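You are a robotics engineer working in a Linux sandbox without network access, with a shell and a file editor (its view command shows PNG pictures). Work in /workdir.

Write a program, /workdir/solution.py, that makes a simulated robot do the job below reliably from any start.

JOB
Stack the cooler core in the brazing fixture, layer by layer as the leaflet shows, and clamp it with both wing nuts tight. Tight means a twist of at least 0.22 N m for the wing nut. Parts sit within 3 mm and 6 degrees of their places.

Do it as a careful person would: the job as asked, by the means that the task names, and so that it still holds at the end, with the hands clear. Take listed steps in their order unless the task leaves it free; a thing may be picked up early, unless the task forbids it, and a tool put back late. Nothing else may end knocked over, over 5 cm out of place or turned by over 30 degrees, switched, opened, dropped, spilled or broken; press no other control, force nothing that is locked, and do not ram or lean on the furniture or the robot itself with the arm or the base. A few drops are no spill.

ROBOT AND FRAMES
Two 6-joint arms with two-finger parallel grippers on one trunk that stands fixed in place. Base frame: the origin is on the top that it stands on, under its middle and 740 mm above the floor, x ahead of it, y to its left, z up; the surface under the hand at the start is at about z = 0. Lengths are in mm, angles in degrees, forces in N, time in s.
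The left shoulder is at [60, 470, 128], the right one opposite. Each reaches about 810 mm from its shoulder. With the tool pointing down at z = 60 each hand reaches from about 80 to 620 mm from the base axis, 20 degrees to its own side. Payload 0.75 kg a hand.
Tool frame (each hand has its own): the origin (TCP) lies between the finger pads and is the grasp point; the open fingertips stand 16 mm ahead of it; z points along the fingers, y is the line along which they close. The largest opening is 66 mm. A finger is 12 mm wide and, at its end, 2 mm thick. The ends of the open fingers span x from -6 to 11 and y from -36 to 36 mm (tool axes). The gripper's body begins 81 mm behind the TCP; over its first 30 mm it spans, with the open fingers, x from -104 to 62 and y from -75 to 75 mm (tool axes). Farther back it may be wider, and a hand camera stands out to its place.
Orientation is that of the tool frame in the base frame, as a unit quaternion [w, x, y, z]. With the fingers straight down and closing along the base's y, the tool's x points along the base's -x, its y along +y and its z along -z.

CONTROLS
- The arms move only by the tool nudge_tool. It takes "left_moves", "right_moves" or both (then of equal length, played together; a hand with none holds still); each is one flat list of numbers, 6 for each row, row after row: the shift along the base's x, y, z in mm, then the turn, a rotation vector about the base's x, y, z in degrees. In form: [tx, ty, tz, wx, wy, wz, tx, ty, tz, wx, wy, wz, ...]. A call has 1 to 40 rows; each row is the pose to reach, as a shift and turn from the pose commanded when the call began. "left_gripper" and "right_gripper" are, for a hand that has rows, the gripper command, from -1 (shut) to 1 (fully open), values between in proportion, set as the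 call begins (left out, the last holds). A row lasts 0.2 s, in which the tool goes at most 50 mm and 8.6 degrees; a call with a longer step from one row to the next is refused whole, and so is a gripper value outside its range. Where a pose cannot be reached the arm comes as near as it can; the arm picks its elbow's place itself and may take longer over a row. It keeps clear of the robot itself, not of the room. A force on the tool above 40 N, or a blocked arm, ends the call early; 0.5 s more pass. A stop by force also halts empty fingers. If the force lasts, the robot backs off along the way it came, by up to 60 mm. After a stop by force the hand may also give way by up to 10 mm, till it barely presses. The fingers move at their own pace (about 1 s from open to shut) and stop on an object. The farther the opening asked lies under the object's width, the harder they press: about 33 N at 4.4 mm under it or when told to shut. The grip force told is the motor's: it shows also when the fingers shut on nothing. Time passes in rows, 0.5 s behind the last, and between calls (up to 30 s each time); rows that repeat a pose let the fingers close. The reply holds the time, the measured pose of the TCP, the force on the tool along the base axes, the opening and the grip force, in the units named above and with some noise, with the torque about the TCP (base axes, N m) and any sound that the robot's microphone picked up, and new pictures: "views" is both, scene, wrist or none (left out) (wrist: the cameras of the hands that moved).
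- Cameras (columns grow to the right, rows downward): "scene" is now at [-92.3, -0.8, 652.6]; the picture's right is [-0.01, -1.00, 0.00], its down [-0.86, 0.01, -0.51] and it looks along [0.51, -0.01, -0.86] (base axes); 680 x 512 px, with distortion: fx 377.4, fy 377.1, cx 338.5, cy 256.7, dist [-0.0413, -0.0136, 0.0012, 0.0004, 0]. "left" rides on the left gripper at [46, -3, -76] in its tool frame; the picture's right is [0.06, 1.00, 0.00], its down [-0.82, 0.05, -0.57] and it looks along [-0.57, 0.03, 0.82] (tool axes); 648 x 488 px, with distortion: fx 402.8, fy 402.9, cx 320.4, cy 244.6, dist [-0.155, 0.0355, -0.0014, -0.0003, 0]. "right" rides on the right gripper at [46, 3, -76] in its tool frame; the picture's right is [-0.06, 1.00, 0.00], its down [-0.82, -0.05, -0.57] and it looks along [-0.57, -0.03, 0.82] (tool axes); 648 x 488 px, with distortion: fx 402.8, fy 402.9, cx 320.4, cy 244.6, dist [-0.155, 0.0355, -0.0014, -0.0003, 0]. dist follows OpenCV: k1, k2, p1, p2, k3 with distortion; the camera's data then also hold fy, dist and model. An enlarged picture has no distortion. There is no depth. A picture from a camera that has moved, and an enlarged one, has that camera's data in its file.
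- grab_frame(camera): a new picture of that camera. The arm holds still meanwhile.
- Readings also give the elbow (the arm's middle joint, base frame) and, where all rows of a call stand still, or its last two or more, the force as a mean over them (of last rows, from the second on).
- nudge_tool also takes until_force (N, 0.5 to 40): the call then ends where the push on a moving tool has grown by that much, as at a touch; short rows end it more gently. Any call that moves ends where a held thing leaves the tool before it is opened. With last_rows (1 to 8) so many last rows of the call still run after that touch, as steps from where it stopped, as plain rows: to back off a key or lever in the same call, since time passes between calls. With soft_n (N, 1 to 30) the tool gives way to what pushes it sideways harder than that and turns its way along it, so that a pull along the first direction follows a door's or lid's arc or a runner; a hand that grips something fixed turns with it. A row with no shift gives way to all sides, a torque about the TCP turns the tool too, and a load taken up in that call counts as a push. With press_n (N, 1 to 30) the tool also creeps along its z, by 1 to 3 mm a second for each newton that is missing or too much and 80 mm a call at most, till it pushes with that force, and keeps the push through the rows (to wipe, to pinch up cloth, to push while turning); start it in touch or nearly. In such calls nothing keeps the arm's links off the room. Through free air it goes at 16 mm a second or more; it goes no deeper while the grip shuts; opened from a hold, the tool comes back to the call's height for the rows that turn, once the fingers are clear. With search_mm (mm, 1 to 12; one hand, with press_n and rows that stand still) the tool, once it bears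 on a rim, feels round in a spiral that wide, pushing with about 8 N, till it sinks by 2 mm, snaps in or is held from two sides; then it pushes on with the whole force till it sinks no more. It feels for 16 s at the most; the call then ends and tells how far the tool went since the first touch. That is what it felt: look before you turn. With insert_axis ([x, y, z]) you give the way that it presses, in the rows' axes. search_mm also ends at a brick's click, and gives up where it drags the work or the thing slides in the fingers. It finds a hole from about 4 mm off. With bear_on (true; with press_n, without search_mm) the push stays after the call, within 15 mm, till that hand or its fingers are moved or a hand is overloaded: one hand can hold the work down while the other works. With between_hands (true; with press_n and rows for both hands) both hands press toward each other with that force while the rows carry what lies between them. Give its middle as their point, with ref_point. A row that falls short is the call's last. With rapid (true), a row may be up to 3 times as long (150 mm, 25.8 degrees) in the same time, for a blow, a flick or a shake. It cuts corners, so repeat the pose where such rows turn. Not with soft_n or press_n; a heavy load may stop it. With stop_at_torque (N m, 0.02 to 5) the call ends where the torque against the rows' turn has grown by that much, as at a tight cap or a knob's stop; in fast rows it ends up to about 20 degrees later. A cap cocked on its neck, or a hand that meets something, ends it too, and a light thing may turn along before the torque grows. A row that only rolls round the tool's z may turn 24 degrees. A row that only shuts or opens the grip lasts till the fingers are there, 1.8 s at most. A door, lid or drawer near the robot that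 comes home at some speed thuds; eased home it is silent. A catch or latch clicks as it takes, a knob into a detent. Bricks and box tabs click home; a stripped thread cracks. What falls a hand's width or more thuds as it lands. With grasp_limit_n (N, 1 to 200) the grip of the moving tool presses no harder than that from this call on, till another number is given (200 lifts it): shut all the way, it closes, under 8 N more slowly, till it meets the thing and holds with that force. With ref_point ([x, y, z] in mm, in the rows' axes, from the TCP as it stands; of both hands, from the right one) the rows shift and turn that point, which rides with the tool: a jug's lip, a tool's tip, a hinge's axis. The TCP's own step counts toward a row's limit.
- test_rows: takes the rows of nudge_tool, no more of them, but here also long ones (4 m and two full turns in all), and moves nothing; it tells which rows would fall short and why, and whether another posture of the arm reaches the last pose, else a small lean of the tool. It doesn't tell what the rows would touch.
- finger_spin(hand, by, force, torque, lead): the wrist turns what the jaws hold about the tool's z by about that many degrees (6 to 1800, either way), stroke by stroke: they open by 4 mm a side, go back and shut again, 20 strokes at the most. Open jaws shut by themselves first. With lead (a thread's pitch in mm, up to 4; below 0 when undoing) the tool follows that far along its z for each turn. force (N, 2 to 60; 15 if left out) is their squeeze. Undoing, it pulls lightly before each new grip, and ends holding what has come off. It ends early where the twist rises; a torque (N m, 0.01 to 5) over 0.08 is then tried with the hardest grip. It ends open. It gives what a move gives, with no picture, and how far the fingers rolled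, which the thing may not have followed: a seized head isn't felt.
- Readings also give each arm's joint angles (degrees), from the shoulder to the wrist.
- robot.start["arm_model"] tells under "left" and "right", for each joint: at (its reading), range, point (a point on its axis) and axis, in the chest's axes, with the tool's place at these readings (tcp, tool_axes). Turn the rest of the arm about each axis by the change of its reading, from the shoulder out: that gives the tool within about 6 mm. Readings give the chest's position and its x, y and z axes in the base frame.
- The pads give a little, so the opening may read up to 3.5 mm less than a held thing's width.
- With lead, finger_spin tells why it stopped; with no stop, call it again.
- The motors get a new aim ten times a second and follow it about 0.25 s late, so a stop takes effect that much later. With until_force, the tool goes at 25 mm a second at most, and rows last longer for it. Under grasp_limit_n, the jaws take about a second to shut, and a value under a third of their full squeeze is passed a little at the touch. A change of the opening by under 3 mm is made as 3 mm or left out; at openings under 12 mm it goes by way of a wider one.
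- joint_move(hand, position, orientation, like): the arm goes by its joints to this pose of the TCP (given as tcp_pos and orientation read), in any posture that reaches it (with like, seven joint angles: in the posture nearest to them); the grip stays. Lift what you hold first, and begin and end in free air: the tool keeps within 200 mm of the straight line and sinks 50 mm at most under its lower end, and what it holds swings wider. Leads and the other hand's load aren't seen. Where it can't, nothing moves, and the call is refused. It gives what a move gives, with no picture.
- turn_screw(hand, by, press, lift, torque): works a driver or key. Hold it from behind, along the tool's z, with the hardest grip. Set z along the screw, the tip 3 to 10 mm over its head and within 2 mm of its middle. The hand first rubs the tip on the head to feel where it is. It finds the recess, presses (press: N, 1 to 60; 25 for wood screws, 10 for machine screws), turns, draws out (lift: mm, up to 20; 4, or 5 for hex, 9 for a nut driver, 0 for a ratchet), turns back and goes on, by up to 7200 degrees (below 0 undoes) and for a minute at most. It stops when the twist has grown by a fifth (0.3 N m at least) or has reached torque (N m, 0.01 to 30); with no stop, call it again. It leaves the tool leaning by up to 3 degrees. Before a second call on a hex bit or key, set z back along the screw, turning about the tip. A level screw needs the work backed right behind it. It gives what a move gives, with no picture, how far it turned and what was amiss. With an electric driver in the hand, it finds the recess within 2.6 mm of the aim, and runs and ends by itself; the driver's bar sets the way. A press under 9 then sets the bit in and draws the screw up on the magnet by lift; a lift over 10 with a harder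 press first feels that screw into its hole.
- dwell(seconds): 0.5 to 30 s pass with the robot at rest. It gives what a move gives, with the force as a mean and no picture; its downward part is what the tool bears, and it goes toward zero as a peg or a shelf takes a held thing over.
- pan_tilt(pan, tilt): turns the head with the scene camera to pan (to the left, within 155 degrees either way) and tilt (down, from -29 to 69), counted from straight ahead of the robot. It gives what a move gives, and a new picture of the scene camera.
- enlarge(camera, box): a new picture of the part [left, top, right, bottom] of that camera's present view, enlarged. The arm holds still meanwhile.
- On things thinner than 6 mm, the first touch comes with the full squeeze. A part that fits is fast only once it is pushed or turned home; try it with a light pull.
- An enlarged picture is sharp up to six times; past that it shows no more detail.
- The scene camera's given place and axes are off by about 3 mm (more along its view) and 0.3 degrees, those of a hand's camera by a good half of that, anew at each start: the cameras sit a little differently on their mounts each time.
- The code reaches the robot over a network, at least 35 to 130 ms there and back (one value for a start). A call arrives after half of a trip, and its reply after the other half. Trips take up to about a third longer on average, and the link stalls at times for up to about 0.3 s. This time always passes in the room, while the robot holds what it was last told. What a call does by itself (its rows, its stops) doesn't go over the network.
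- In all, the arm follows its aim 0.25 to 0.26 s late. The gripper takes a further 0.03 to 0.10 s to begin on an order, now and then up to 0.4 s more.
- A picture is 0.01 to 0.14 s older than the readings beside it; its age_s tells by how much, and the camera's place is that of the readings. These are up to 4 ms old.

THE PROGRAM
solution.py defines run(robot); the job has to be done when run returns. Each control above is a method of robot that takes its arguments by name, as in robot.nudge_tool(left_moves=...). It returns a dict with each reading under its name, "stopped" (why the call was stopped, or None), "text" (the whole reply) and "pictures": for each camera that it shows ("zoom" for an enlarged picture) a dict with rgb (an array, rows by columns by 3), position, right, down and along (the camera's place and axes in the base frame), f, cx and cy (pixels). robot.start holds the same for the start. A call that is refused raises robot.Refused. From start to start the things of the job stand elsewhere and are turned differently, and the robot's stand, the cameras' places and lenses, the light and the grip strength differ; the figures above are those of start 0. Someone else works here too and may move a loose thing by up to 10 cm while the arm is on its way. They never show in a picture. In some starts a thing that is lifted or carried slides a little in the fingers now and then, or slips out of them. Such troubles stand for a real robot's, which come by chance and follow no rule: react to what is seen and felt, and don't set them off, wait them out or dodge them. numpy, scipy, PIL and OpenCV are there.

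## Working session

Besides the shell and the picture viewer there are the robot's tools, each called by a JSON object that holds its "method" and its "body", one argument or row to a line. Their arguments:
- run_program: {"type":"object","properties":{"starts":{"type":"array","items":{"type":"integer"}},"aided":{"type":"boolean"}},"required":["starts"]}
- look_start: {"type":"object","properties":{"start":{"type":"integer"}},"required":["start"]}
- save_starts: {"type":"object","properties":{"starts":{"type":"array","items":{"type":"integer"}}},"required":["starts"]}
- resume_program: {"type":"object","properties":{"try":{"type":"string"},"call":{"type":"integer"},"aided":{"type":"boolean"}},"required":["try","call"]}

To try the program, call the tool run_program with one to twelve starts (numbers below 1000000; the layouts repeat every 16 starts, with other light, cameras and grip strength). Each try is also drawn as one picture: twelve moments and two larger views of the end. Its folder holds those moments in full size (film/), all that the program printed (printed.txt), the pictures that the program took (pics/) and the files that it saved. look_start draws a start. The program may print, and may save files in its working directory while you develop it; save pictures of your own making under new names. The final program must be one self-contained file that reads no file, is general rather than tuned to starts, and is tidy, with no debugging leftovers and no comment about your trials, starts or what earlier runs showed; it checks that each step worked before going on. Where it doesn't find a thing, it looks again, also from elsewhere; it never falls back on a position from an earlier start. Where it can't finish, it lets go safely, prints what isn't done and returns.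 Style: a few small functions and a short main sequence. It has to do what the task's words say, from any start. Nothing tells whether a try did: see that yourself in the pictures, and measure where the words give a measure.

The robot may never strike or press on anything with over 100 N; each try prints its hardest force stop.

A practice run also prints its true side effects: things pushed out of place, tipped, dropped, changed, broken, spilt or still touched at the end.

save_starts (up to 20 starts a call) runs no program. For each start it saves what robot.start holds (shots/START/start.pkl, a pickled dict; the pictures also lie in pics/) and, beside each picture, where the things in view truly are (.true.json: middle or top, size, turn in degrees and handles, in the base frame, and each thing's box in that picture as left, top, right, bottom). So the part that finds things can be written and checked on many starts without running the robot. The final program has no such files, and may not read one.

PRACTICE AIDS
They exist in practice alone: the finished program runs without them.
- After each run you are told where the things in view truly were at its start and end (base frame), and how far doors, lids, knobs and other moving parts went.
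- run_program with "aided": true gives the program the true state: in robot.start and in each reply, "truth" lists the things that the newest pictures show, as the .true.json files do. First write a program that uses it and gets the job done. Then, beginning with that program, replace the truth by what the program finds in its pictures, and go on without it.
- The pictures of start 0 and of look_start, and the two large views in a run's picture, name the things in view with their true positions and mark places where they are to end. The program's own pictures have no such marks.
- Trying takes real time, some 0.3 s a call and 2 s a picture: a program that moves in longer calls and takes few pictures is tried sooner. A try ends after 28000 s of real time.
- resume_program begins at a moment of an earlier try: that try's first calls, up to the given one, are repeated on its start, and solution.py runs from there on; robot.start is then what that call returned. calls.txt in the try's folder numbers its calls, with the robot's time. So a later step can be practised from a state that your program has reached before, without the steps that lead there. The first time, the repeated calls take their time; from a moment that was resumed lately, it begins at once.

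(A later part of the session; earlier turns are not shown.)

```bash
cd /workdir; cat src/60_bench.py src/80_nuts.py
```

```text
# ---------------------------------------------------------------- the bench, and where a hand fits

TRAVEL_HEIGHT, LOOK_HEIGHT = 140, 30
MOST_STRAIN = 11.8  # N m that a shoulder surely lifts
SPARE = np.array([7, 7, 4, 7, 7, 7])  # degrees that a plan leaves to each joint's limit
HALF_TURN = flat(yaw=180)


def both_ways(pose):
    return pose, pose @ HALF_TURN


def lattice(corners, spacing):
    """Points all through a body that is given by its eight corners."""
    points = np.reshape(corners, (2, 2, 2, 3)).astype(float)
    for axis in range(3):
        ends = np.moveaxis(points, axis, 0)
        count = int(np.linalg.norm(ends[1] - ends[0], axis=-1).max() / spacing[axis]) + 2
        points = np.moveaxis(np.linspace(ends[0], ends[1], count), 0, axis)
    return points.reshape(-1, 3)


FINGER_POINTS = np.vstack([lattice(FINGER, (6, 6, 3)), lattice(KNUCKLE, (7, 7, 30))])
BODY_POINTS = np.vstack([lattice(HAND_CAMERA, (7, 7, 30)), lattice(HAND_BODY, (8, 8, 90))])


class Hold:
    """A way to grip a thing: the tool's pose in its frame, the width between the jaws, and what it costs."""

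    def __init__(self, kind, offset, lean, roll=0, shallow=False, crosswise=False, leeway=12):
        self.width = SIZES[kind][not crosswise]
        self.opening = min(self.width + (8 if kind == 'narrow fin' else 14), FULL_GAP)
        roll *= np.degrees(np.arcsin(7.5 / self.opening))
        height = (4.3 if roll else -2 if shallow else GRIPS[kind][0]) + 5.15 * abs(np.sin(np.radians(lean)))
        self.pose = (flat(yaw=90 * crosswise) @ frame((offset, 0, height), (roll, 0, 0))
                     @ pointing_down(0, 0, 0, 0, lean) @ frame(-TIP))
        self.cost = (lean / 10) ** 2 + (offset / leeway) ** 2 + 6 * bool(roll) + 2 * shallow + crosswise


def holds(thing, rough, sliding):
    """The holds that suit the fixture, or also rougher ones that only serve to bring a thing nearer; cheapest first."""
    kind, farthest = thing.kind, 70 if sliding else 60 if rough and (thing.astray or thing.weight < 0.5) else 20
    leeway = 40 if sliding else 7 if kind == 'pressure bar' else 12 if farthest == 20 else 20
    offsets = {'wing nut': [0], 'short bar': [-3, 3]}.get(kind, np.linspace(-farthest, farthest, 7 if farthest == 60 else 5))
    leans = range(-40, 41, 5) if rough else [0] if kind == 'wing nut' else range(-25, 26, 5)
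    rolls = (0, -1, 1) if rough and kind not in ON_RACK else [0]
    found = [Hold(kind, *choice, leeway=leeway) for choice in product(offsets, leans, rolls, {False, kind in ON_RACK})]
    if rough and kind == 'short bar':
        found += [Hold(kind, offset, lean, crosswise=True) for offset, lean in product((0, -18, 18), leans)]
    return sorted(found, key=lambda hold: hold.cost)


Plan = namedtuple('Plan', 'cost thing arm hold start end sliding', defaults=[None] * 6)


class Bench:
    """The robot, the things of the job, and a map of how high everything stands."""

    def __init__(self, robot):
        self.robot, self.arms = robot, [Arm(robot, hand) for hand in ('left', 'right')]
        self.head, self.things, self.fixture, self.frame, self.before = None, [], None, None, None
        self.unknown, self.room = np.zeros(MAP_SIZE), np.full(MAP_SIZE, np.inf)

    def set_up(self):
        """Maps the table and ties both arms to that map."""
        for arm in self.arms:
            arm.park()
            if not any(arm.find_mount(picture) for picture in arm.first_pictures()):
                raise Trouble(f'the {arm.hand} camera does not show its fingers')
        self.head, self.things, self.fixture = Head(self.robot), [], None
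        views = self.head.tiles()
        self.head.level(views, take_stock(TopView(views), []))
        self.survey(views)
        if 'fixture' in missing(self.things):
            raise Trouble('the fixture is not to be seen')
        self.fixture = next(thing for thing in self.things if thing.kind == 'fixture')
        if self.fixture.pose[0, 1] < 0:
            self.fixture.pose = self.fixture.pose @ HALF_TURN
        self.frame = apply(self.fixture.pose, self.fixture.shape.points)
        locate(self.close_up(), self.fixture, spread(1, 1, 0.3, 0.05, 0.05, 0.5))
        for arm in self.arms:
            self.calibrate(arm)

    def survey(self, views=None):
        """Maps the table anew with both arms out of the way."""
        for arm in self.arms:
            arm.park()
        top = TopView(views or self.head.tiles())
        self.things = take_stock(top, [thing for thing in self.things if thing.stacked or thing.astray
                                       or thing is self.fixture or top.likeness(thing.kind, thing.pose) > 0.6])
        self.unknown = np.minimum(grown(top.tallest_unknown(), 2), np.maximum(self.unknown, 25 if self.fixture else 200))
        self.room = cv2.distanceTransform((np.maximum(self.unknown, self.heights()) < 100).astype(np.uint8),
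                                          cv2.DIST_L2, 5)

    def look_around(self):
        """Looks from above, with the hands' cameras, for the things that the head does not show."""
        for arm in self.arms:
            for x, y, yaw in ((200, 330, 0), (420, 400, 0), (480, 150, 0), (250, 30, 0), (330, 300, -180)):
                pose = pointing_down(x, y * arm.side, 220, yaw * arm.side, 15)
                if missing(self.things) and arm.joints_for(pose, spare=SPARE) is not None:
                    arm.travel(pose)
                    take_stock(TopView([arm.picture()]), self.things)
            arm.park()

    def close_up(self):
        return self.head.close_up(apply(self.fixture.pose, self.fixture.shape.points))

    def overview(self):
        """The table and the fixture, in the same two pictures each time. Notes where the fixture has got to."""
        for arm in self.arms:
            arm.park()
        views, seen = [self.head.picture(), self.head.close_up(self.frame)], copy(self.fixture)
        if locate(views[1], seen, spread(8, 8, 0.05, 0.02, 0.02, 4), self.stack()) is None:
            raise Trouble('the fixture is not where it was')
        shift = seen.pose @ inverse(self.fixture.pose)
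        if np.linalg.norm(step_between(self.fixture.pose, seen.pose) * (1, 1, 0, 0, 0, 1.5)) > 1.2:
            for thing in (self.fixture, *self.stack()):
                thing.pose = shift @ thing.pose
        return views

    def calibrate(self, arm):
        """Lets an arm take its bearings from several sides."""
        (x, y), side = self.fixture.pose[:2, 3], arm.side
        matched = 0
        for place in [(x, y + 130 * side, 230, -90 * side, 0), (x + 140, 200 * side, 200, 0, 0),
                      (x + 30, 330 * side, 180, -90 * side, -15), (x, y + 50 * side, 150, -90 * side, 10),
                      (x + 120, 170 * side, 160, -150 * side, 0), (x + 170, 280 * side, 160, -40 * side, 15)]:
            if arm.joints_for(pointing_down(*place), spare=SPARE) is not None:
                arm.travel(pointing_down(*place))
                matched += arm.take_bearings(self.landmarks())
        arm.park()
        if matched < 3:
            raise Trouble(f'the {arm.hand} arm did not find its bearings')

    def landmarks(self):
        return [thing for thing in self.things if thing.sure and not thing.astray]

    def stack(self):
        return [thing for thing in self.things if thing.stacked]

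    def loose(self, kind):
        """The things of a kind that are yet to be stacked; only those that got away, if there are any."""
        things = [thing for thing in self.things if thing.kind == kind and not thing.stacked]
        return [thing for thing in things if thing.astray] or things

    def heights(self, without=None, sunk=8):
        """The map of the robot and the known things. The base and the stack are sunk, as the fingers touch their tops."""
        bodies, base = [post(x, y, ring) for x, y, rings in ROBOT for ring in rings], SHAPES['fixture'].bodies[0]
        for thing in self.things:
            if thing is not without:
                bodies += [apply(raised(thing.pose, -sunk * (thing.stacked or body is base)), body)
                           for body in thing.shape.bodies]
        heights = np.zeros(MAP_SIZE, np.float32)
        for body in sorted(bodies, key=lambda body: body[:, 2].max()):
            paint(heights, body, body[:, 2].max())
        return grown(heights, 2 if sunk else 0)

    def hover(self, arm, pose):
        """The nearest pose at travelling height, within reach, where the hand has room to turn."""
        shifts = np.array([(x, y, TRAVEL_HEIGHT - pose[2, 3]) for x, y in product(range(-200, 201, 10), repeat=2)])
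        poses = np.repeat(pose[None], len(shifts), 0)
        poses[:, :3, 3] += shifts
        fine = (arm.stretch(poses) < 590) & (self.room[cells(poses[:, :3, 3] - 90 * pose[:3, 2])] > 135)
        return poses[np.argmin(np.linalg.norm(shifts, axis=1) + 1e3 * ~fine)]

    def overhang(self, hold, place):
        """A fine for fingers that stand over the fin beside a short bar's place."""
        bar, finger = apply(inverse(self.fixture.pose), [place[:3, 3], apply(place @ hold.pose, TIP - (0, 0, 9))])
        return 5 * max(0, 77.5 - abs(finger[0])) * (np.hypot(abs(bar[0]) - 75, bar[1]) < 2)

    def effort(self, arm, hold, place, rise, heights, weight):
        """What it costs an arm to come down on a place with a weight, the last part straight; inf if it can't."""
        pose = place @ hold.pose
        high = raised(pose, rise)
        if max(arm.stretch(pose), arm.stretch(high)) > 603:
            return np.inf
        hover = self.hover(arm, high)
        postures = [arm.joints_for(p, spare=SPARE) for p in (pose, high, hover)]
        if (any(joints is None or arm.strain(joints, weight) > MOST_STRAIN for joints in postures)
                or np.ptp(postures, axis=0).max() > 100):
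            return np.inf
        hand = np.vstack([BODY_POINTS, *on_jaws(FINGER_POINTS, hold.opening)])
        way = [apply(high, hand) + share * (hover - high)[:3, 3] for share in np.linspace(0, 1, 6)]
        points = np.array([apply(pose, hand), *way])
        known, unknown = (ground[cells(points)] > np.maximum(points[..., 2] - 3, 0)
                          for ground in (heights, self.unknown))
        if known[:, :len(BODY_POINTS)].any() or points[0, :, 2].min() < -3.5 or points[0, :len(BODY_POINTS), 2].min() < 5:
            return np.inf
        for x, y, rings in ROBOT:
            inward = np.r_[(x, y) - apply(pose, (0, 0, -75))[:2], 0]
            distance = np.linalg.norm(inward)
            if distance < rings[0][1] + 100 and arm.meets_body([hover, *frame(inward * 6 / distance) @ [high, raised(pose, -8)]]):
                return np.inf
        straight = max(0, 45 - min(joints[ELBOW] for joints in postures[:2])) / 15
        repeats = sum(np.linalg.norm(row_between(tried, pose)) < 8 for tried in arm.tried)
        touches = 30 * known.any() + known.sum() + 4 * unknown.any() + unknown.sum() / 50
        return straight ** 2 + 2 * repeats + touches + self.overhang(hold, place)

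    def plan(self, thing, start, goal, rise=LOOK_HEIGHT, rough=False, sliding=False):
        """The cheapest way to carry or slide a thing between two poses."""
        best, heights, weight = Plan(np.inf), self.heights(without=thing), 0 if sliding else thing.weight
        for hold, arm in product(holds(thing, rough, sliding), self.arms):
            if hold.cost >= best.cost:
                break
            starts = [(self.effort(arm, hold, pose, LOOK_HEIGHT, heights, weight), pose) for pose in both_ways(start)]
            if hold.cost + min(map(first, starts)) < best.cost:
                ends = [(self.effort(arm, hold, pose, rise, heights, weight), pose) for pose in both_ways(goal)]
                for (taking, taken), (leaving, left) in (zip if sliding else product)(starts, ends):
                    best = min(best, Plan(hold.cost + taking + leaving, thing, arm, hold, taken, left, sliding), key=first)
        return best

    def bare(self, thing, margin):
        """A test of whether a thing would have bare table round it at a pose."""
        taken = grown(np.uint8(np.maximum(self.unknown, self.heights(without=thing)) > 0), margin)
        outline = lattice(block(*thing.size), (10, 10, 99))
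        return lambda pose: not taken[cells(apply(pose, outline))].any()

    def free_spots(self, thing):
        """Bare places on the table for a thing, those that both arms reach best coming first."""
        spots = [flat(x, y, 0, yaw) for x, y, yaw in product(range(160, 480, 20), range(-300, 301, 20), (0, 45, 90, 135))]
        return sorted(filter(self.bare(thing, 16), spots), key=lambda spot: max(arm.stretch(spot @ DOWN) for arm in self.arms))

    def slides(self, thing):
        """Places to which a thing can be slid over bare table, as near to each arm as may be."""
        bare, spots = self.bare(thing, 6), []
        for step in circle(0, 0, 0, 10):
            spots += takewhile(bare, (frame(step * count) @ thing.pose for count in range(1, 21)))
        return [spot for arm in self.arms
                for spot in sorted(spots, key=lambda spot: max(arm.stretch(spot @ DOWN), 440))[:9:4]]

    def relays(self, thing):
        """Plans that only bring a thing to a handier place."""
        if thing.weight > 2:
            yield from (self.plan(thing, thing.pose, spot, rough=True, sliding=True) for spot in self.slides(thing))
        if thing.astray:
            yield self.plan(thing, thing.pose, thing.home, rough=True)
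        if thing.kind != 'thin sheet':
            yield from (self.plan(thing, thing.pose, spot, rough=True) for spot in self.free_spots(thing)[:40:5])


# ---------------------------------------------------------------- the wing nuts

THREAD_TOP, SNUG, TIGHT = 81.0, 0.13, 0.33  # mm, N m, N m
STROKE_END, STROKE, WING_LEAD = 150, 215, 45  # a finger's edge meets a wing this far past the middle between the two
CLEAR_GAP, DRIVING_GAP = 54, 19.5


def start_nut(bench, x):
    """Lets a wing nut down over a stud's plain tip, gently till it is sure to be on."""
    arm, tip = fetch(bench, 'wing nut', bench.fixture.pose @ flat(x, 0, STUD_TOP, 90), 8)
    for _ in range(3):
        line_up(bench, arm, raised(tip, 5))
        arm.glide(raised(tip, -7) @ inverse(arm.grip), 2, push=0)
        if (arm.pose @ arm.grip)[2, 3] < STUD_TOP - 3:
            break
        rise(bench, arm, arm.pose[2, 3] + 15)
    else:
        raise Trouble('the wing nut does not go over its stud')
    lower(arm, raised(tip, THREAD_TOP - STUD_TOP) @ inverse(arm.grip), 3, 4)
    arm.held.stacked = True
    let_go(bench, arm, STUD_TOP + 40)


def locate_nut(view, nut, screens=(), least=0.45):
    """Corrects the height and the turn of a wing nut that should sit on a stud. Tells whether it does."""
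    seen, guesses = copy(nut), [nut.pose @ flat(yaw=yaw) for yaw in range(0, 180, 30)]
    if locate(view, seen, spread(1, 1, 3, 0.3, 0.3, 10), screens, guesses=guesses, least=least) is None:
        return False
    nut.pose = flat(*nut.pose[:2, 3], seen.pose[2, 3], yaw_of(seen.pose))
    return True


def put_nut_on(bench, x):
    """Gives the wing nut that the head camera shows on a stud, after putting one there if need be."""
    while True:
        views = bench.overview()
        seen = Thing('wing nut', bench.fixture.pose @ flat(x, 0, THREAD_TOP - 3))
        distance, nut = min(((np.linalg.norm(row_between(thing.pose, seen.pose)[:2]), thing) for thing in bench.things
                             if thing.kind == seen.kind), key=first, default=(np.inf, None))
        if nut and locate_nut(bench.head.close_up(apply(seen.pose, block(60, 60, 20))), seen, [bench.fixture], 0.65):
            bench.before, nut.pose, nut.stacked, nut.astray = views, seen.pose, True, False
            return nut
        if distance < STUD_X and nut.stacked:
            nut.stacked, nut.astray = False, True
            raise Trouble('the wing nut does not sit on its stud')
        start_nut(bench, x)


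def between_wings(arm, nut, level):
    """The pose, and the wrist's angle, with the fingers midway between a nut's wings and a stroke ahead of them."""
    pose = pointing_down(*nut.pose[:2, 3], level + 5 + TIP[2], yaw_of(nut.pose) + 90)
    first, spin = STROKE_END - STROKE - 20, (arm.chain.solve(pose) - arm.errors[:6])[SPIN] * arm.chain.sense
    start = first + (spin - first) % 180
    return pose @ flat(yaw=start - spin), start


def is_down(arm, nut, level):
    """Looks how a nut's wings stand, and tells whether it is down on the pressure bar."""
    if not locate_nut(arm.picture(), nut):
        raise Trouble('a wing nut does not show between the fingers')
    return nut.pose[2, 3] < level + 4.5


def drive_wings(arm, nut, level, twist, snug):
    """Pushes the wings round with the fingers' edges, in small steps once the nut is snug. Tells if it took the twist."""
    tight, twists = False, [0]
    for _ in range(24):
        pose, start = between_wings(arm, nut, level)
        arm.spin_to(start, 22, **arm.jaws(CLEAR_GAP))
        arm.trim(pose, 1.6, push=0)
        snug = snug or arm.spin_to(STROKE_END, 14, stop_at_torque=0.12, **arm.jaws(DRIVING_GAP))
        while snug and not tight and arm.spin < STROKE_END + 10:
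            stopped = arm.spin_to(arm.spin + 8, 2, stop_at_torque=0.25, **arm.jaws(DRIVING_GAP))
            twists.append(arm.reply[f'{arm.hand}_torque'][2])
            tight = 'torque' in (stopped or '') or np.mean(twists[-2:]) > twist
        nut.pose = flat(*nut.pose[:3, 3], yaw_of(arm.pose) + 90 + WING_LEAD)
        snug = snug and twists[-1] > SNUG
        if tight:
            break
    arm.spin_to(arm.spin - WING_LEAD, 10, **arm.jaws(CLEAR_GAP))
    return tight


def tighten_nut(bench, x, level, twist):
    """Screws a stud's nut down till it takes a twist, and sees that it then sits on the pressure bar."""
    nut = put_nut_on(bench, x)
    arm = min(bench.arms, key=lambda arm: arm.stretch(nut.pose @ DOWN))
    pose, _ = between_wings(arm, nut, level)
    approach(bench, arm, raised(pose, LOOK_HEIGHT))
    lower(arm, raised(pose, LOOK_HEIGHT), 25, 6, **arm.jaws(CLEAR_GAP))
    lower(arm, pose)
    if not drive_wings(arm, nut, level, twist, snug=is_down(arm, nut, level)):
        raise Trouble('a wing nut does not get tight')
    if not is_down(arm, nut, level):
        raise Trouble('a wing nut is stuck above the pressure bar')
    rise(bench, arm, STUD_TOP + 40)
```

```bash
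cd /workdir; cat src/70_handling.py src/90_main.py
```

```text
# ---------------------------------------------------------------- taking, carrying and leaving things

def approach(bench, arm, pose):
    """Brings a hand to travelling height near a pose, with the other arm out of the way."""
    for other in bench.arms:
        if other is not arm:
            other.park()
    arm.travel(bench.hover(arm, pose))


def lower(arm, goal, pace=8, within=2, slack=3.5, push=0, **options):
    """Goes down to a pose, bearing down harder while that brings it nearer; it may end up to slack mm above it.

    Gives the push that it took to get there.
    """
    short = np.inf
    for _ in range(4):
        arm.glide(goal, pace, push=push, **options)
        before, short = short, arm.pose[2, 3] - goal[2, 3]
        if short < within:
            return push
        blocked = push > 2 and before - short < 0.7
        push += short / -(arm.chain.motion(arm.joints)[1][2] @ arm.sag(arm.joints))
        if blocked or push > 8:
            break
    if short > max(within + 1.5, slack):
        raise Trouble(f'the {arm.hand} hand met something {short:.0f} mm too early')
    return 0


def rise(bench, arm, height):
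    """Goes straight up as far as the arm reaches, to that height at most, and then to travelling height."""
    for lift in np.arange(height - arm.pose[2, 3], 3, -5):
        if arm.joints_for(raised(arm.pose, lift), arm.joints) is not None:
            arm.glide(raised(arm.pose, lift), 15)
            break
    hover = bench.hover(arm, arm.pose)
    if arm.joints_for(hover, arm.joints) is None:
        hover = pointing_down(*hover[:3, 3], yaw_of(hover @ DOWN))
    arm.glide(hover)
    arm.jump(arm.aim)


def look_at(bench, arm, thing, hold):
    """Brings the open hand close over a thing, and gives the thing as the hand's camera sees it."""
    approach(bench, arm, raised(thing.pose @ hold.pose, LOOK_HEIGHT))
    arm.take_bearings(bench.landmarks())
    seen, others = copy(thing), [other for other in bench.things if other is not thing]
    doubt = spread(4, 4, 1 if thing.sure else 3, 0.3, 0.3, 3) if lies_flat(thing.pose) else ASTRAY
    for _ in range(3):
        aimed = seen.pose
        lower(arm, raised(aimed @ hold.pose, LOOK_HEIGHT), 25, 6, **arm.jaws(FULL_GAP))
        if locate(arm.picture(), seen, doubt, others) is None:
            raise Trouble(f'the {thing.kind} is not where it was')
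        if np.abs(step_between(aimed, seen.pose)[[0, 1, 5]]).max() < 4:
            break
    return seen


def sort_plates(bench):
    """Tells the thick plates from the thin sheets by how high their tops lie on the rack."""
    if set(ON_RACK) & set(missing(bench.things)):
        raise Trouble('one of the plates is not to be seen')
    plates, tops = [thing for thing in bench.things if thing.kind in ON_RACK], []
    for plate in plates:
        plan = bench.plan(plate, plate.pose, plate.pose)
        if plan.arm is None:
            raise Trouble('no arm reaches one of the plates')
        plate.pose = plan.start
        seen = look_at(bench, plan.arm, plate, plan.hold)
        tops.append(seen.pose[2, 3] + seen.size[2])
        plate.pose = flat(*seen.pose[:2, 3], RACK_TOP, yaw_of(seen.pose))
        rise(bench, plan.arm, 0)
    for kind, k in zip(sorted(plate.kind for plate in plates), np.argsort(tops)[::-1]):
        plates[k].kind, plates[k].sure = kind, True
    bench.before = bench.overview()


def take(bench, plan):
    """Grips a thing; the jaws centre and square it."""
    thing, arm, hold = plan.thing, plan.arm, plan.hold
    thing.pose = plan.start
    arm.tried += [plan.start @ hold.pose, plan.end @ hold.pose]
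    goal = look_at(bench, arm, thing, hold).pose @ hold.pose
    arm.glide(raised(goal, 18), **arm.jaws(hold.opening))
    lower(arm, goal, slack=7 if thing.kind in ON_RACK else 4)
    arm.trim(raised(goal, max(arm.pose[2, 3] - goal[2, 3], 0)), 1, 3, push=0)
    arm.set_gap(0, grasp_limit_n=GRIPS[thing.kind][1])
    if not -6 < arm.gap - hold.width < 2:
        raise Trouble(f'the jaws closed to {arm.gap:.0f} mm on the {thing.kind}')
    arm.hold, arm.grip = hold, moved(np.eye(4), step_between(arm.pose, goal) * (1, 0, 1, 0, 1, 0)) @ inverse(hold.pose)
    if plan.sliding:
        arm.glide(raised(plan.end @ inverse(arm.grip), 1), 10, push=0)
    for view in bench.before if not thing.astray else ():
        view.cover(apply(inverse(view.pose) @ thing.pose, thing.shape.points), 3)
    arm.held, thing.astray = thing, False


def check_grip(arm):
    """Measures by the hand's camera how the held thing sits in the fingers. Gives the view and the doubt left."""
    thing, view = arm.held, arm.picture()
    thing.pose = arm.pose @ arm.grip
    closer = copy(view)
    closer.open = view.open | (thing.kind == 'short bar')  # its ends, at the fingers, tell how far off it is
    doubt = locate(closer, thing, spread(3, 1, 2, 0.7, 3, 0.7), must_tell=[int(thing.size[0] > 100)])
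    if doubt is None:
        raise Trouble(f'the {thing.kind} does not show between the fingers')
    arm.grip = inverse(arm.pose) @ thing.pose
    return view, doubt


def check_aim(bench, arm):
    """Measures the held thing against the fixture: a long one from the head, a short one from the hand."""
    thing, error = arm.held, spread([0.8] * 3, [0.15] * 3)
    if thing.kind in CRESTS:
        seen = Thing(thing.kind, arm.pose @ arm.grip)
        locate(arm.hide_in(bench.close_up()), seen, spread(3, 1.5, 1, 1, 1, 1.5))
        arm.grip = arm.grip @ flat(x=step_between(arm.pose @ arm.grip, seen.pose)[0])
        return
    view, doubt = check_grip(arm)
    if thing.size[0] > 100:
        lengthwise = spread(2.5 * (thing.kind == 'long bar'), [0] * 5)
        locate(arm.hide_in(bench.close_up()), thing, doubt + error + lengthwise)
    else:
        seen = Thing('fixture', bench.fixture.pose)
        locate(view, seen, error, [thing, *bench.stack()])
        thing.pose = bench.fixture.pose @ inverse(seen.pose) @ thing.pose
    arm.grip = inverse(arm.pose) @ thing.pose


def let_go(bench, arm, height):
    """Stops pushing, opens the fingers a little and draws the hand away upward."""
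    arm.follow([arm.joints], push=arm.held.weight / 2)
    thing, arm.held = arm.held, None
    thing.pose = arm.pose @ arm.grip
    arm.set_gap(arm.gap + 11)
    rise(bench, arm, height)


def set_down(bench, arm, spot, sliding=False):
    """Leaves the held thing on the table or the rack."""
    thing, goal = arm.held, spot @ inverse(arm.grip)
    if not sliding:
        approach(bench, arm, raised(goal, LOOK_HEIGHT))
        lower(arm, raised(goal, LOOK_HEIGHT), 25, 6)
        lower(arm, goal, slack=20)
    let_go(bench, arm, goal[2, 3] + LOOK_HEIGHT)
    thing.pose = thing.home = flat(*thing.pose[:2, 3], spot[2, 3], yaw_of(thing.pose))


def put_back(bench, arm):
    """Leaves the held thing where it came from, or else on a free spot."""
    thing, heights = arm.held, bench.heights(without=arm.held)
    spots = [pose for spot in (thing.home, *bench.free_spots(thing)[:100:5]) for pose in both_ways(spot)]
    set_down(bench, arm, min(spots, key=lambda spot: max(bench.effort(arm, arm.hold, spot, LOOK_HEIGHT, heights, 0), 8)))


def track_down(bench, thing):
    """Finds a thing that got away: roughly by what has changed in the head's pictures, then from a hand as well."""
    evidence, ground = [changes(*pair) for pair in zip(bench.overview(), bench.before)], bench.heights(thing, 0)
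    middle = hunt(thing, evidence, ground, thing.pose[:3, 3], 100)[:3, 3]
    views = [bench.head.close_up(middle + block(1, 1, 0) * (max(thing.size) + 40))]
    arm = min(bench.arms, key=lambda arm: arm.stretch(frame(middle) @ DOWN))
    for yaw in (-50, -140):
        approach(bench, arm, flat(*middle, yaw * arm.side) @ pointing_down(-60, 0, 0))
        views.append(arm.picture())
    pose = hunt(thing, evidence + [features(view, thing) for view in views], ground, middle, 40)
    others = [(other.shape, other.pose, 0) for other in bench.things if other is not thing]

    def scene(view):
        return lambda x: [(shape, inverse(view.pose) @ place, weight)
                          for shape, place, weight in [(thing.shape, moved(pose, x), 1), *others]]
    fit = Fit([(view, scene(view)) for view in views], spread(1, 1, 0.5, 0.1, 0.1, 1) if lies_flat(pose) else ASTRAY / 4)
    if fit.quality() < 0.45:
        raise Trouble(f'the {thing.kind} is not to be found')
    thing.pose = pose if thing.kind in CRESTS else moved(pose, fit.x)


def fetch(bench, kind, goal, clearance):
    """Takes the handiest thing of a kind in a grip that suits the goal, by way of another spot if need be.

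    Gives the arm, and the goal turned the way round that suits it.
    """
    if not bench.loose(kind):
        raise Trouble(f'no {kind} is to be seen')
    direct = plan = min((bench.plan(thing, thing.pose, goal, clearance) for thing in bench.loose(kind)), key=first)
    for relay in (relay for thing in bench.loose(kind) if direct.cost > 5 for relay in bench.relays(thing)):
        if relay.cost + 4 < plan.cost:
            cost = relay.cost + 4 + bench.plan(relay.thing, relay.end, goal, clearance).cost
            plan = min(plan, relay._replace(cost=cost), key=first)
    if plan.arm is None:
        raise Trouble(f'no arm can bring the {kind} to its place')
    take(bench, plan)
    if not plan.sliding:
        rise(bench, plan.arm, plan.arm.pose[2, 3] + LOOK_HEIGHT)
    if plan is direct:
        return plan.arm, plan.end
    set_down(bench, plan.arm, plan.end, plan.sliding)
    return fetch(bench, kind, goal, clearance)


# ---------------------------------------------------------------- the stack

Part = namedtuple('Part', 'kind place way', defaults=[(0, 0), [(0, 0, 0)]])  # in the fixture's frame, on its layer

# First a bar, then the fin, which is brought up to it, then the other bar into the room that is left.
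WIDE = [Part('short bar', (75, 0), [(74.5, 0, 1)]),
        Part('wide fin', (1, 0), [(-5.6, 0, 2), (3.5, 0, 1)]),
        Part('short bar', (-75, 0), [(-74.2, 0, 14), (-77.5, 0, 12), (-77, 0, 3), (-75.5, 0, 1)])]
NARROW = [Part('long bar', (0, 22), [(0, 21.5, 1)]),
          Part('narrow fin', (0, -7.5), [(0, -7.5, 0.5)]),
          Part('long bar', (0, -22), [(0, -21.2, 15), (0, -22.8, 12), (0, -22.5, 1)])]
# The top parts are eased to and fro, off the shoulders below the studs' threads.
TOP_PLATE = [Part('thick plate', way=[(0, 0, 16), (3, 0, 14), (-3, 0, 11), (3, 0, 9), (0, 0, 0)])]
GRAPHITE = [Part('graphite block', way=[(0, 0, 13), (3, 0, 10), (-3, 0, 7), (3, 0, 4), (0, 0, 0)])]
CLAMP = [Part('pressure bar', way=[(0, 0, 0), (1.5, 0, 0), (0, 1.5, 0), (-1.5, 0, 0), (0, -1.5, 0), (0, 0, 0)])]
SHEET = [Part('thin sheet')]
LAYERS = [[Part('thick plate')], WIDE, SHEET, NARROW, SHEET, WIDE, TOP_PLATE, GRAPHITE, CLAMP]


def line_up(bench, arm, pose):
    """Brings the held thing to a pose just over the studs, and makes sure by the cameras that it is there."""
    approach(bench, arm, pose @ inverse(arm.grip))
    if arm.held.kind not in CRESTS:
        check_grip(arm)
    arm.reach(pose @ inverse(arm.grip))
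    for limit in (1.2, 1.2, 1.6, 2):
        check_aim(bench, arm)
        error = step_between(pose, arm.pose @ arm.grip)
        arm.trim(pose @ inverse(arm.grip))
        if np.abs(error[[0, 1, 5]] * (1, 1, 1.5)).max() < limit:
            return
    raise Trouble(f'the {arm.held.kind} does not come to rest over its place')


def lies_at(thing, place):
    """Whether a thing's pose, either way round, is as near to its place as the cameras can tell."""
    limits = [4.5 if length <= 10 else 2.8 for length in thing.size[:2]] + [3.3, 6, 2.2, 4]
    if thing.kind in CRESTS:
        limits[1] = 8
    return any((np.abs(step_between(place, pose)) < limits).all() for pose in both_ways(thing.pose))


def rides(view, thing, place):
    """Whether it is a wide fin with an end propped up: the head then sees its crests beyond its far edge."""
    def far_edge(x):
        across, along = np.arange(x - 4.5, x + 4.6, 0.5), np.arange(20, 40, 0.5)
        points = np.stack(np.broadcast_arrays(across[:, None], along, thing.size[2]), -1)
        contrast = np.log(view.colours(view.pixels(apply(into_view, points))).mean(2) + 25).std(0)
        return along[np.argmax(np.cumsum(contrast - contrast[:10].mean() / 2))]
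    into_view = inverse(view.pose) @ place
    return thing.kind == 'wide fin' and max(far_edge(-62), far_edge(62)) > 30


def point_at(bench, thing, place, shifts):
    """Leads shut fingers, turned as if to grip a thing at a place, through some shifts from there. Gives the arm."""
    plan, push = bench.plan(thing, place, place), 0
    if plan.arm is None:
        raise Trouble(f'no arm reaches the {thing.kind} in the fixture')
    poses = [frame(place[:3, :3] @ shift) @ plan.start @ plan.hold.pose for shift in shifts]
    approach(bench, plan.arm, poses[0])
    lower(plan.arm, poses[0], 25, 6, **plan.arm.jaws(0))
    for pose in poses[1:]:
        push = lower(plan.arm, pose, 4, slack=5, push=push)
    return plan.arm


def push_fin_home(bench, level):
    """Pushes the narrow fin up to the first long bar."""
    fin = next(thing for thing in bench.stack() if thing.kind == 'narrow fin')
    middle = bench.fixture.pose @ flat(0, 0, level + 1)
    arm = point_at(bench, fin, middle, [(0, -34, 20), (0, -34, 0), (0, -25, 0), (0, -15, 0), (0, -22, 2)])
    rise(bench, arm, STUD_TOP + 25)
    fin.pose = middle @ flat(0, 1, -1)


def drag_bar(bench, bar, place):
    """Draws a long bar lengthwise to its place with the fingertips on its top."""
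    arm = point_at(bench, bar, place, [(0, 0, 25), (0, 0, 9)])
    arm.glide(raised(arm.pose, -3.5), 2, push=3)
    arm.trim(frame(-step_between(place, bar.pose)[0] * place[:3, 0]) @ arm.pose, 0.5, push=3)
    rise(bench, arm, STUD_TOP + 25)


def lay_in(bench, part, level):
    """Brings a part and lowers it, along the points of its way, onto the layer whose top is at that level."""
    crowded = part is NARROW[-1]  # the fin leaves no room for a finger, so the bar drops the last bit
    if crowded:
        push_fin_home(bench, level)
    planned = bench.fixture.pose @ flat(*part.way[0][:2], level + 4 - min(GRIPS[part.kind][0], 0))
    arm, entry = fetch(bench, part.kind, planned, STUD_TOP + 1 - level)
    thing, turn, push = arm.held, inverse(planned) @ entry, 0
    line_up(bench, arm, raised(entry, STUD_TOP + 1 - level))
    lowest = max(0, (9.7 if crowded else 0.7) - apply(inverse(arm.grip), FINGER[[0, 4]])[:, 2].min())
    for count, (x, y, z) in enumerate(part.way):
        pose = bench.fixture.pose @ flat(x, y, level + max(z, lowest)) @ turn @ inverse(arm.grip)
        push = lower(arm, pose, 3 if count else 8, slack=3.5 if crowded else 5.5, push=push)
        if part.kind in ('short bar', 'long bar') and count in (0, len(part.way) - 1):
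            arm.trim(pose, 0.8, 3, push=push)
    let_go(bench, arm, STUD_TOP + 25)
    return thing


def stack_part(bench, part, level):
    """Lays a part in its place and checks by the head camera that it lies there, unless it has dropped right into it."""
    spot = flat(*part.place, level)
    place = bench.fixture.pose @ spot
    dropped_in = next((thing for thing in bench.loose(part.kind)
                       if lies_at(thing, place) and not rides(bench.close_up(), thing, place)), None)
    thing = dropped_in or lay_in(bench, part, level)
    thing.astray, thing.pose = True, place
    for drags_left in range(3 * (part.kind == 'long bar'), -1, -1):
        views, screens = bench.overview(), [*bench.stack(), bench.fixture]
        place = bench.fixture.pose @ spot
        play = spread(5 if part.kind == 'long bar' else 2, 2, 1, 1, 1, 1.5) if any(part.place) else spread(1, 0.5, 3, 2, 2, 0.3)
        shows = locate(views[1], thing, play, screens, least=0.85 if part.kind == 'short bar' else 0.45) is not None
        if not (drags_left and shows and abs(step_between(place, thing.pose)[0]) > 1.8):
            break
        drag_bar(bench, thing, place)
    if not (dropped_in or shows and lies_at(thing, place) and not rides(views[1], thing, place)):
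        raise Trouble(f'the {part.kind} does not lie in its place')
    bench.before, thing.pose, thing.stacked, thing.astray = views, place, True, False


# ---------------------------------------------------------------- the job

TRIES = 9


def withdraw(bench):
    """Draws both hands back and lays down what one still holds."""
    for arm in bench.arms:
        if arm.held is None and 3 < arm.gap < FULL_GAP - 4:
            arm.set_gap(arm.gap + 11)
        if arm.pose[2, 3] < TRAVEL_HEIGHT - 10 or arm.halted:
            rise(bench, arm, STUD_TOP + 25)
        if arm.held:
            put_back(bench, arm)
    for arm in bench.arms:
        arm.park()


def recover(bench):
    """Clears the hands and finds out anew where everything lies."""
    withdraw(bench)
    for thing in bench.things:
        if thing.astray:
            track_down(bench, thing)
    if bench.fixture:
        bench.overview()
        bench.survey()
        bench.look_around()


def persist(bench, step, *details):
    """Tries a step again and again, with a new look at the table after each failure. Tells whether it worked."""
    for arm in bench.arms:
        arm.tried = []
    for attempt in range(TRIES):
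        try:
            if attempt:
                recover(bench)
            step(bench, *details)
            return True
        except (Trouble, bench.robot.Refused) as trouble:
            print(f'Trouble: {trouble}.')
    return False


def job():
    """The steps in their order, each with its name."""
    yield 'find the things', Bench.set_up
    yield 'sort the plates', sort_plates
    level = BASE_TOP
    for number, layer in enumerate(LAYERS, 1):
        for part in layer:
            yield f'lay a {part.kind} in layer {number}', stack_part, part, level
        level += SIZES[part.kind][2]
    yield 'put the right wing nut on', put_nut_on, STUD_X
    yield 'put the left wing nut on', put_nut_on, -STUD_X
    yield 'run the right wing nut down', tighten_nut, STUD_X, level, SNUG
    yield 'tighten the left wing nut', tighten_nut, -STUD_X, level, TIGHT
    yield 'tighten the right wing nut', tighten_nut, STUD_X, level, TIGHT
    yield 'check the left wing nut again', tighten_nut, -STUD_X, level, TIGHT


def run(robot):
    bench, steps = Bench(robot), list(job())
    while steps and persist(bench, *steps[0][1:]):
        steps.pop(0)
    persist(bench, withdraw)
    if steps:
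        print(f'Giving up. Not done: {"; ".join(step[0] for step in steps)}.')
    else:
        print('The core is stacked and both wing nuts are tight.')
```

```bash
cd /workdir; cat src/20_shapes.py src/45_hunt.py
```

```text
# ---------------------------------------------------------------- the things of the job

class Shape:
    """Convex bodies, and the rims of holes in them, in a thing's own frame."""

    def __init__(self, *bodies, rims=()):
        self.bodies, self.planes, edges = bodies, [], []
        for points in bodies:
            hull = ConvexHull(points)
            faces = hull.equations
            self.planes.append(np.unique(faces.round(5), axis=0))
            for i, k in np.ndindex(hull.neighbors.shape):
                j = hull.neighbors[i, k]
                if i < j and faces[i, :3] @ faces[j, :3] < 0.9999:
                    edges.append((*points[np.delete(hull.simplices[i], k)], faces[i], faces[j]))
        for rim in rims:
            top = np.array([0, 0, 1, -rim[0, 2]])
            edges += [(a, b, top, -top) for a, b in zip(rim, np.roll(rim, 1, axis=0))]
        self.starts, self.ends, self.left, self.right = map(np.array, zip(*edges))
        self.sharp = (self.left[:, :3] * self.right[:, :3]).sum(1) < 0.7
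        self.lengths = np.linalg.norm(self.ends - self.starts, axis=1)
        self.points = np.vstack(bodies)
        self.middles = np.array([(body.min(0) + body.max(0)) / 2 for body in bodies])
        self.radii = np.array([np.linalg.norm(np.ptp(body, axis=0)) / 2 for body in bodies])

    def shown(self, eyes):
        """Which edges show to an eye (x, y, z, 1), or to each of several."""
        return self.bordering(eyes) | ((eyes @ self.left.T > 0) & self.sharp)

    def bordering(self, eyes):
        return (eyes @ self.left.T > 0) ^ (eyes @ self.right.T > 0)

    def along_edges(self, edges, step):
        """Evenly spaced points on some of the edges, with their directions and their edges."""
        total = np.cumsum(self.lengths[edges])
        at = np.arange(step / 2, self.lengths[edges].sum(), step)
        number = np.searchsorted(total, at)
        edge = edges[number]
        along = (self.ends - self.starts)[edge] / self.lengths[edge, None]
        return self.ends[edge] + along * (at - total[number])[:, None], along, edge

    def outline(self, eye, step):
        return self.along_edges(np.flatnonzero(self.shown(np.r_[eye, 1])), step)[:2]

    def hides(self, eye, points):
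        """Which of the points lie behind the shape, seen from the eye."""
        rays = points - eye
        lengths = np.linalg.norm(rays, axis=1)
        offsets = self.middles - eye
        near = (offsets ** 2).sum(1) - (rays / lengths[:, None] @ offsets.T) ** 2 < self.radii ** 2
        hidden = np.zeros(len(points), bool)
        for planes, mine in zip(self.planes, near.T):
            if mine.any():
                slope = rays[mine] @ planes[:, :3].T + 1e-9
                cut = -(planes @ np.r_[eye, 1] + 0.2) / slope
                enter = np.where(slope < 0, cut, 0).max(1)
                leave = np.where(slope > 0, cut, 9).min(1)
                hidden[mine] |= (enter < leave) & (enter < 1 - 0.5 / lengths[mine])
        return hidden


def block(length, width, height):
    return np.array(list(product((-length / 2, length / 2), (-width / 2, width / 2), (0, height))))


def circle(x, y, z, radius):
    angles = np.linspace(0, 2 * np.pi, 16, endpoint=False)
    return np.c_[x + radius * np.cos(angles), y + radius * np.sin(angles), np.full(16, z)]


def post(x, y, *rings):
    """A round body through rings of (height, radius)."""
    return np.vstack([circle(x, y, z, radius) for z, radius in rings])


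STUD_X, STUD_TOP, PIN_TOP, BASE_TOP, RACK_TOP = 84.75, 93.4, 62.7, 12.0, 12.0
SIZES = {
    'fixture': (220, 100, BASE_TOP), 'thick plate': (160, 54, 5), 'thin sheet': (160, 54, 1.5),
    'wide fin': (139, 54, 10), 'narrow fin': (160, 33, 10), 'short bar': (10, 54, 10),
    'long bar': (160, 10, 10), 'graphite block': (160, 54, 10), 'pressure bar': (200, 28, 10),
    'wing nut': (17, 40, 20),
}
GRIPS = {  # the fingertips' height above the underside, and the squeeze and the weight in N
    'thick plate': (-4.5, 200, 1.15), 'thin sheet': (-7, 12, 0.35), 'wide fin': (1.5, 12, 0.3),
    'narrow fin': (3, 12, 0.2), 'short bar': (1.5, 25, 0.15), 'long bar': (4.5, 200, 0.4),
    'graphite block': (1.5, 25, 1.5), 'pressure bar': (1.5, 200, 4.3), 'wing nut': (4, 12, 0.2),
}
ON_RACK = ('thick plate', 'thin sheet')
CRESTS = {'wide fin': (0, 30), 'narrow fin': (1, 8)}  # the axis across them, and their number
WING = [(6.2, 2.9), (12.5, 2.9), (20, 13.1), (18.6, 19.2), (12.4, 19.2), (6.2, 10.6)]
SHAPES = {kind: Shape(block(*size)) for kind, size in SIZES.items()} | {
    'fixture': Shape(
        block(*SIZES['fixture']),
        *[post(x, y, (BASE_TOP, 4), (PIN_TOP - 5, 4), (PIN_TOP, 2.1))
          for x, y in product((-52, 52), (-31.75, 31.75))],
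        *[post(x, 0, (BASE_TOP, 4), (STUD_TOP - 1.5, 4), (STUD_TOP, 2.9)) for x in (-STUD_X, STUD_X)]),
    'wide fin': Shape(block(133.6, 54, 10)),
    'narrow fin': Shape(block(160, 28.4, 10)),
    'short bar': Shape(block(9.6, 53.6, 9.6) + (0, 0, 0.2)),
    'long bar': Shape(block(159.5, 9.5, 9.5) + (0, 0, 0.25)),
    'pressure bar': Shape(block(*SIZES['pressure bar']), rims=[circle(x, 0, 10, 4.8) for x in (-STUD_X, STUD_X)]),
    'wing nut': Shape(
        post(0, 0, (0, 9.3), (10.6, 7.6)),
        *[np.array([(x, side * y, z) for y, z in WING for x in (-1.9, 1.9)]) for side in (-1, 1)],
        rims=[circle(0, 0, 10.6, 4.45)]),
}
TIP = np.array([4.1, 0, 15.6])
FINGER = np.array([(-1.05, 0, 15.6), (-21.2, 5.65, -41), (-1.05, 0.1, 15.6), (-21.2, 29.5, -41),
                   (9.25, 0, 15.6), (19.5, 5.65, -41), (9.25, 0.1, 15.6), (19.6, 29.5, -41)])
KNUCKLE = np.array(list(product((-24, 29), (5.6, 45), (-42, -62))))
HAND_CAMERA = np.array(list(product((34, 62), (-15, 15), (-68, -81))))
HAND_RAIL = np.array(list(product((-29, 29), (-70, 70), (-66, -130))))
HAND_BODY = np.array(list(product((-104, 62), (-75, 75), (-81, -160))))


def on_jaws(points, gap):
    """A finger's points, which count from its inner face, for both jaws in the tool's frame."""
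    return [(points + (0, gap / 2, 0)) * (1, side, 1) for side in (-1, 1)]


class Thing:
    """A thing of the job. Its frame lies in the middle of its underside, and the jaws close along its y."""

    def __init__(self, kind, pose):
        self.kind, self.pose = kind, pose
        self.sure, self.astray, self.stacked, self.home = kind not in ON_RACK, False, False, pose

    @property
    def shape(self):
        return SHAPES[self.kind]

    @property
    def size(self):
        return SIZES[self.kind]

    @property
    def weight(self):
        return GRIPS[self.kind][2]



# ---------------------------------------------------------------- finding a thing that lies anyhow

ASTRAY = spread(3, 3, 3, 2, 2, 3)


def changes(view, before):
    """Clues to a thing: a view with maps of its new edges, by direction, and a last one of where it has changed."""
    change = np.log(view.image + 25) - np.log(before.image + 25)
    change = cv2.blur(np.abs(change - np.median(change, axis=(0, 1))).mean(2), (3, 3))
    edges = [np.maximum(new - grown(old, 1), 0) for new, old in zip(view.edge_maps(), before.edge_maps())]
    return view, edges + [np.where(before.open, np.clip(change / 0.08 - 0.4, 0, 1), np.float32(0.3))]


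def features(view, thing):
    """Clues to a thing: a view with maps of its edges, by direction, and a last one of where stripes show a fin."""
    edges = view.edge_maps()
    stripes = cv2.morphologyEx(np.max(edges, axis=0), cv2.MORPH_CLOSE, np.ones((7, 7)))
    return view, edges + [cv2.morphologyEx(stripes, cv2.MORPH_OPEN, np.ones((11, 11))) * (thing.kind in CRESTS)]


def looked_up(view, maps, which, pixels):
    at = np.clip(pixels + 0.5, 0, view.size - 1).astype(int)
    return maps[which, at[..., 1], at[..., 0]] * (view.margin(pixels) > 0)


def placed(poses, points):
    return np.swapaxes(poses[:, :3, :3] @ points.T + poses[:, :3, 3:], 1, 2)


def agreement(thing, poses, view, maps):
    """For many poses of a thing at once: how well a view's clues show its edges, and its area with a border."""
    shape, poses = thing.shape, inverse(view.pose) @ poses
    points, along, edge = shape.along_edges(np.arange(len(shape.starts)), shape.lengths.sum() / 90)
    starts, scale = view.pixels(placed(poses, points)), view.focal[0] / poses[:, 2, 3:]
    runs = view.pixels(placed(poses, points + along)) - starts
    eyes = np.c_[-np.einsum('nji,nj->ni', poses[:, :3, :3], poses[:, :3, 3]), np.ones(len(poses))]
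    lengths = np.linalg.norm(runs, axis=2) + 1e-9
    shown, border = (lengths / scale * mask[:, edge] for mask in (shape.shown(eyes), shape.bordering(eyes)))
    across = np.round(np.arctan2(runs[..., 0], -runs[..., 1]) / np.pi * 8).astype(int) % 8
    edges = looked_up(view, maps, across, starts) - 0.1 * (view.margin(starts) > 0)
    out = runs[..., ::-1] * (1, -1) * (3 * scale / lengths)[..., None]
    out *= np.sign((out * (starts - starts.mean(1, keepdims=True))).sum(2, keepdims=True))
    area = looked_up(view, maps, 8, starts - out) - 0.7 * looked_up(view, maps, 8, starts + out)
    return (edges * shown).sum(1) / (0.5 * shown.sum(1) + 28) + 0.6 * (area * border).sum(1) / (border.sum(1) + 5)


def plausibility(thing, poses, ground):
    """For many poses of a thing at once: a fine for sinking into the ground, and a prize for lying flat on it."""
    inner = np.maximum(np.subtract(thing.size, 8), 0)
    underside = placed(poses, lattice(block(*inner[:2], 0), (20, 20, 99))[::2])
    gaps = underside[..., 2] - ground[cells(underside)]
    sunk = np.clip(-gaps, 0, 10).mean(1) + np.maximum(-placed(poses, thing.shape.points)[..., 2].min(1), 0)
    hovering = np.minimum(np.abs(np.percentile(gaps, 15, axis=1)), np.abs(poses[:, 2, 3] - RACK_TOP) + 1)
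    return lies_flat(poses) * (0.3 - 0.04 * np.minimum(hovering, 8)) - 0.05 * sunk


def motions(shifts, turns):
    poses = np.tile(np.eye(4), (len(shifts), 1, 1))
    poses[:, :3, :3], poses[:, :3, 3] = turns.as_matrix(), shifts
    return poses


def first_guesses(thing, evidence, ground, around, reach, random, count=24000):
    """Poses of a thing's middle near a point, mostly where the pictures have changed; every other one lies flat."""
    places = random.normal(around[:2], reach, (8 * count, 2))
    places = np.c_[places, ground[cells(places)] + thing.size[2] / 2 + 60 * random.random(len(places)) ** 4]
    odds = 0.02 + sum(looked_up(view, maps, 8, view.pixels(apply(inverse(view.pose), places))) for view, maps in evidence)
    turns = np.c_[random.uniform(0, 360, count), random.laplace(0, 20, (count, 2)) * (np.arange(count) % 2)[:, None]]
    return motions(random.choice(places, count, p=odds / odds.sum()), Rotation.from_euler('ZYX', turns, degrees=True))


def hunt(thing, evidence, ground, around, reach):
    """The pose near a point that agrees best with the clues of several views; many guesses improve side by side."""
    random, middle, poses = np.random.default_rng(), frame((0, 0, -thing.size[2] / 2)), None
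    radii = np.sqrt(np.sum(np.square(thing.size)) - np.square(thing.size)) / 2

    def merits(poses):
        return (sum(agreement(thing, poses @ middle, *clues) for clues in soft) + plausibility(thing, poses @ middle, ground)
                - 0.03 * ((poses[:, :2, 3] - around[:2]) ** 2).sum(1) / reach ** 2)
    for tolerance, count in ((8, 200), (5, 75), (3, 30), (1.5, 10), (0.8, 3)):
        soft = [(view, softened(maps, tolerance * view.focal[0] / np.linalg.norm(view.pose[:3, 3] - around)))
                for view, maps in evidence]
        poses = first_guesses(thing, soft, ground, around, reach, random) if poses is None else poses
        poses = poses[np.argsort(-np.hstack([merits(part) for part in np.array_split(poses, 6)]))]
        poses = np.vstack([poses[lies_flat(poses)][:count], poses[~lies_flat(poses)][:count]])
        for _ in range(5):
            brood = np.repeat(poses, 1200 // count, 0)
            steps = random.normal(size=(len(brood), 6)) * tolerance * 0.6 * random.lognormal(0, 0.7, (len(brood), 1))
            steps[::1200 // count], steps[lies_flat(brood), 3:5] = 0, 0
            brood = brood @ motions(steps[:, :3], Rotation.from_rotvec(steps[:, 3:] / radii))
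            poses = brood[merits(brood).reshape(len(poses), -1).argmax(1) + np.arange(0, len(brood), 1200 // count)]
    best = poses[merits(poses).argmax()]
    alike = [frame(turn=turn) for turn in Rotation.create_group('O').as_rotvec(degrees=True)]
    alike = [best @ turn for turn in alike if np.allclose(np.abs(turn[:3, :3]) @ thing.size, thing.size)]
    return (best if thing.kind == 'wing nut' else max(alike, key=lambda pose: pose[2, 2])) @ middle
```

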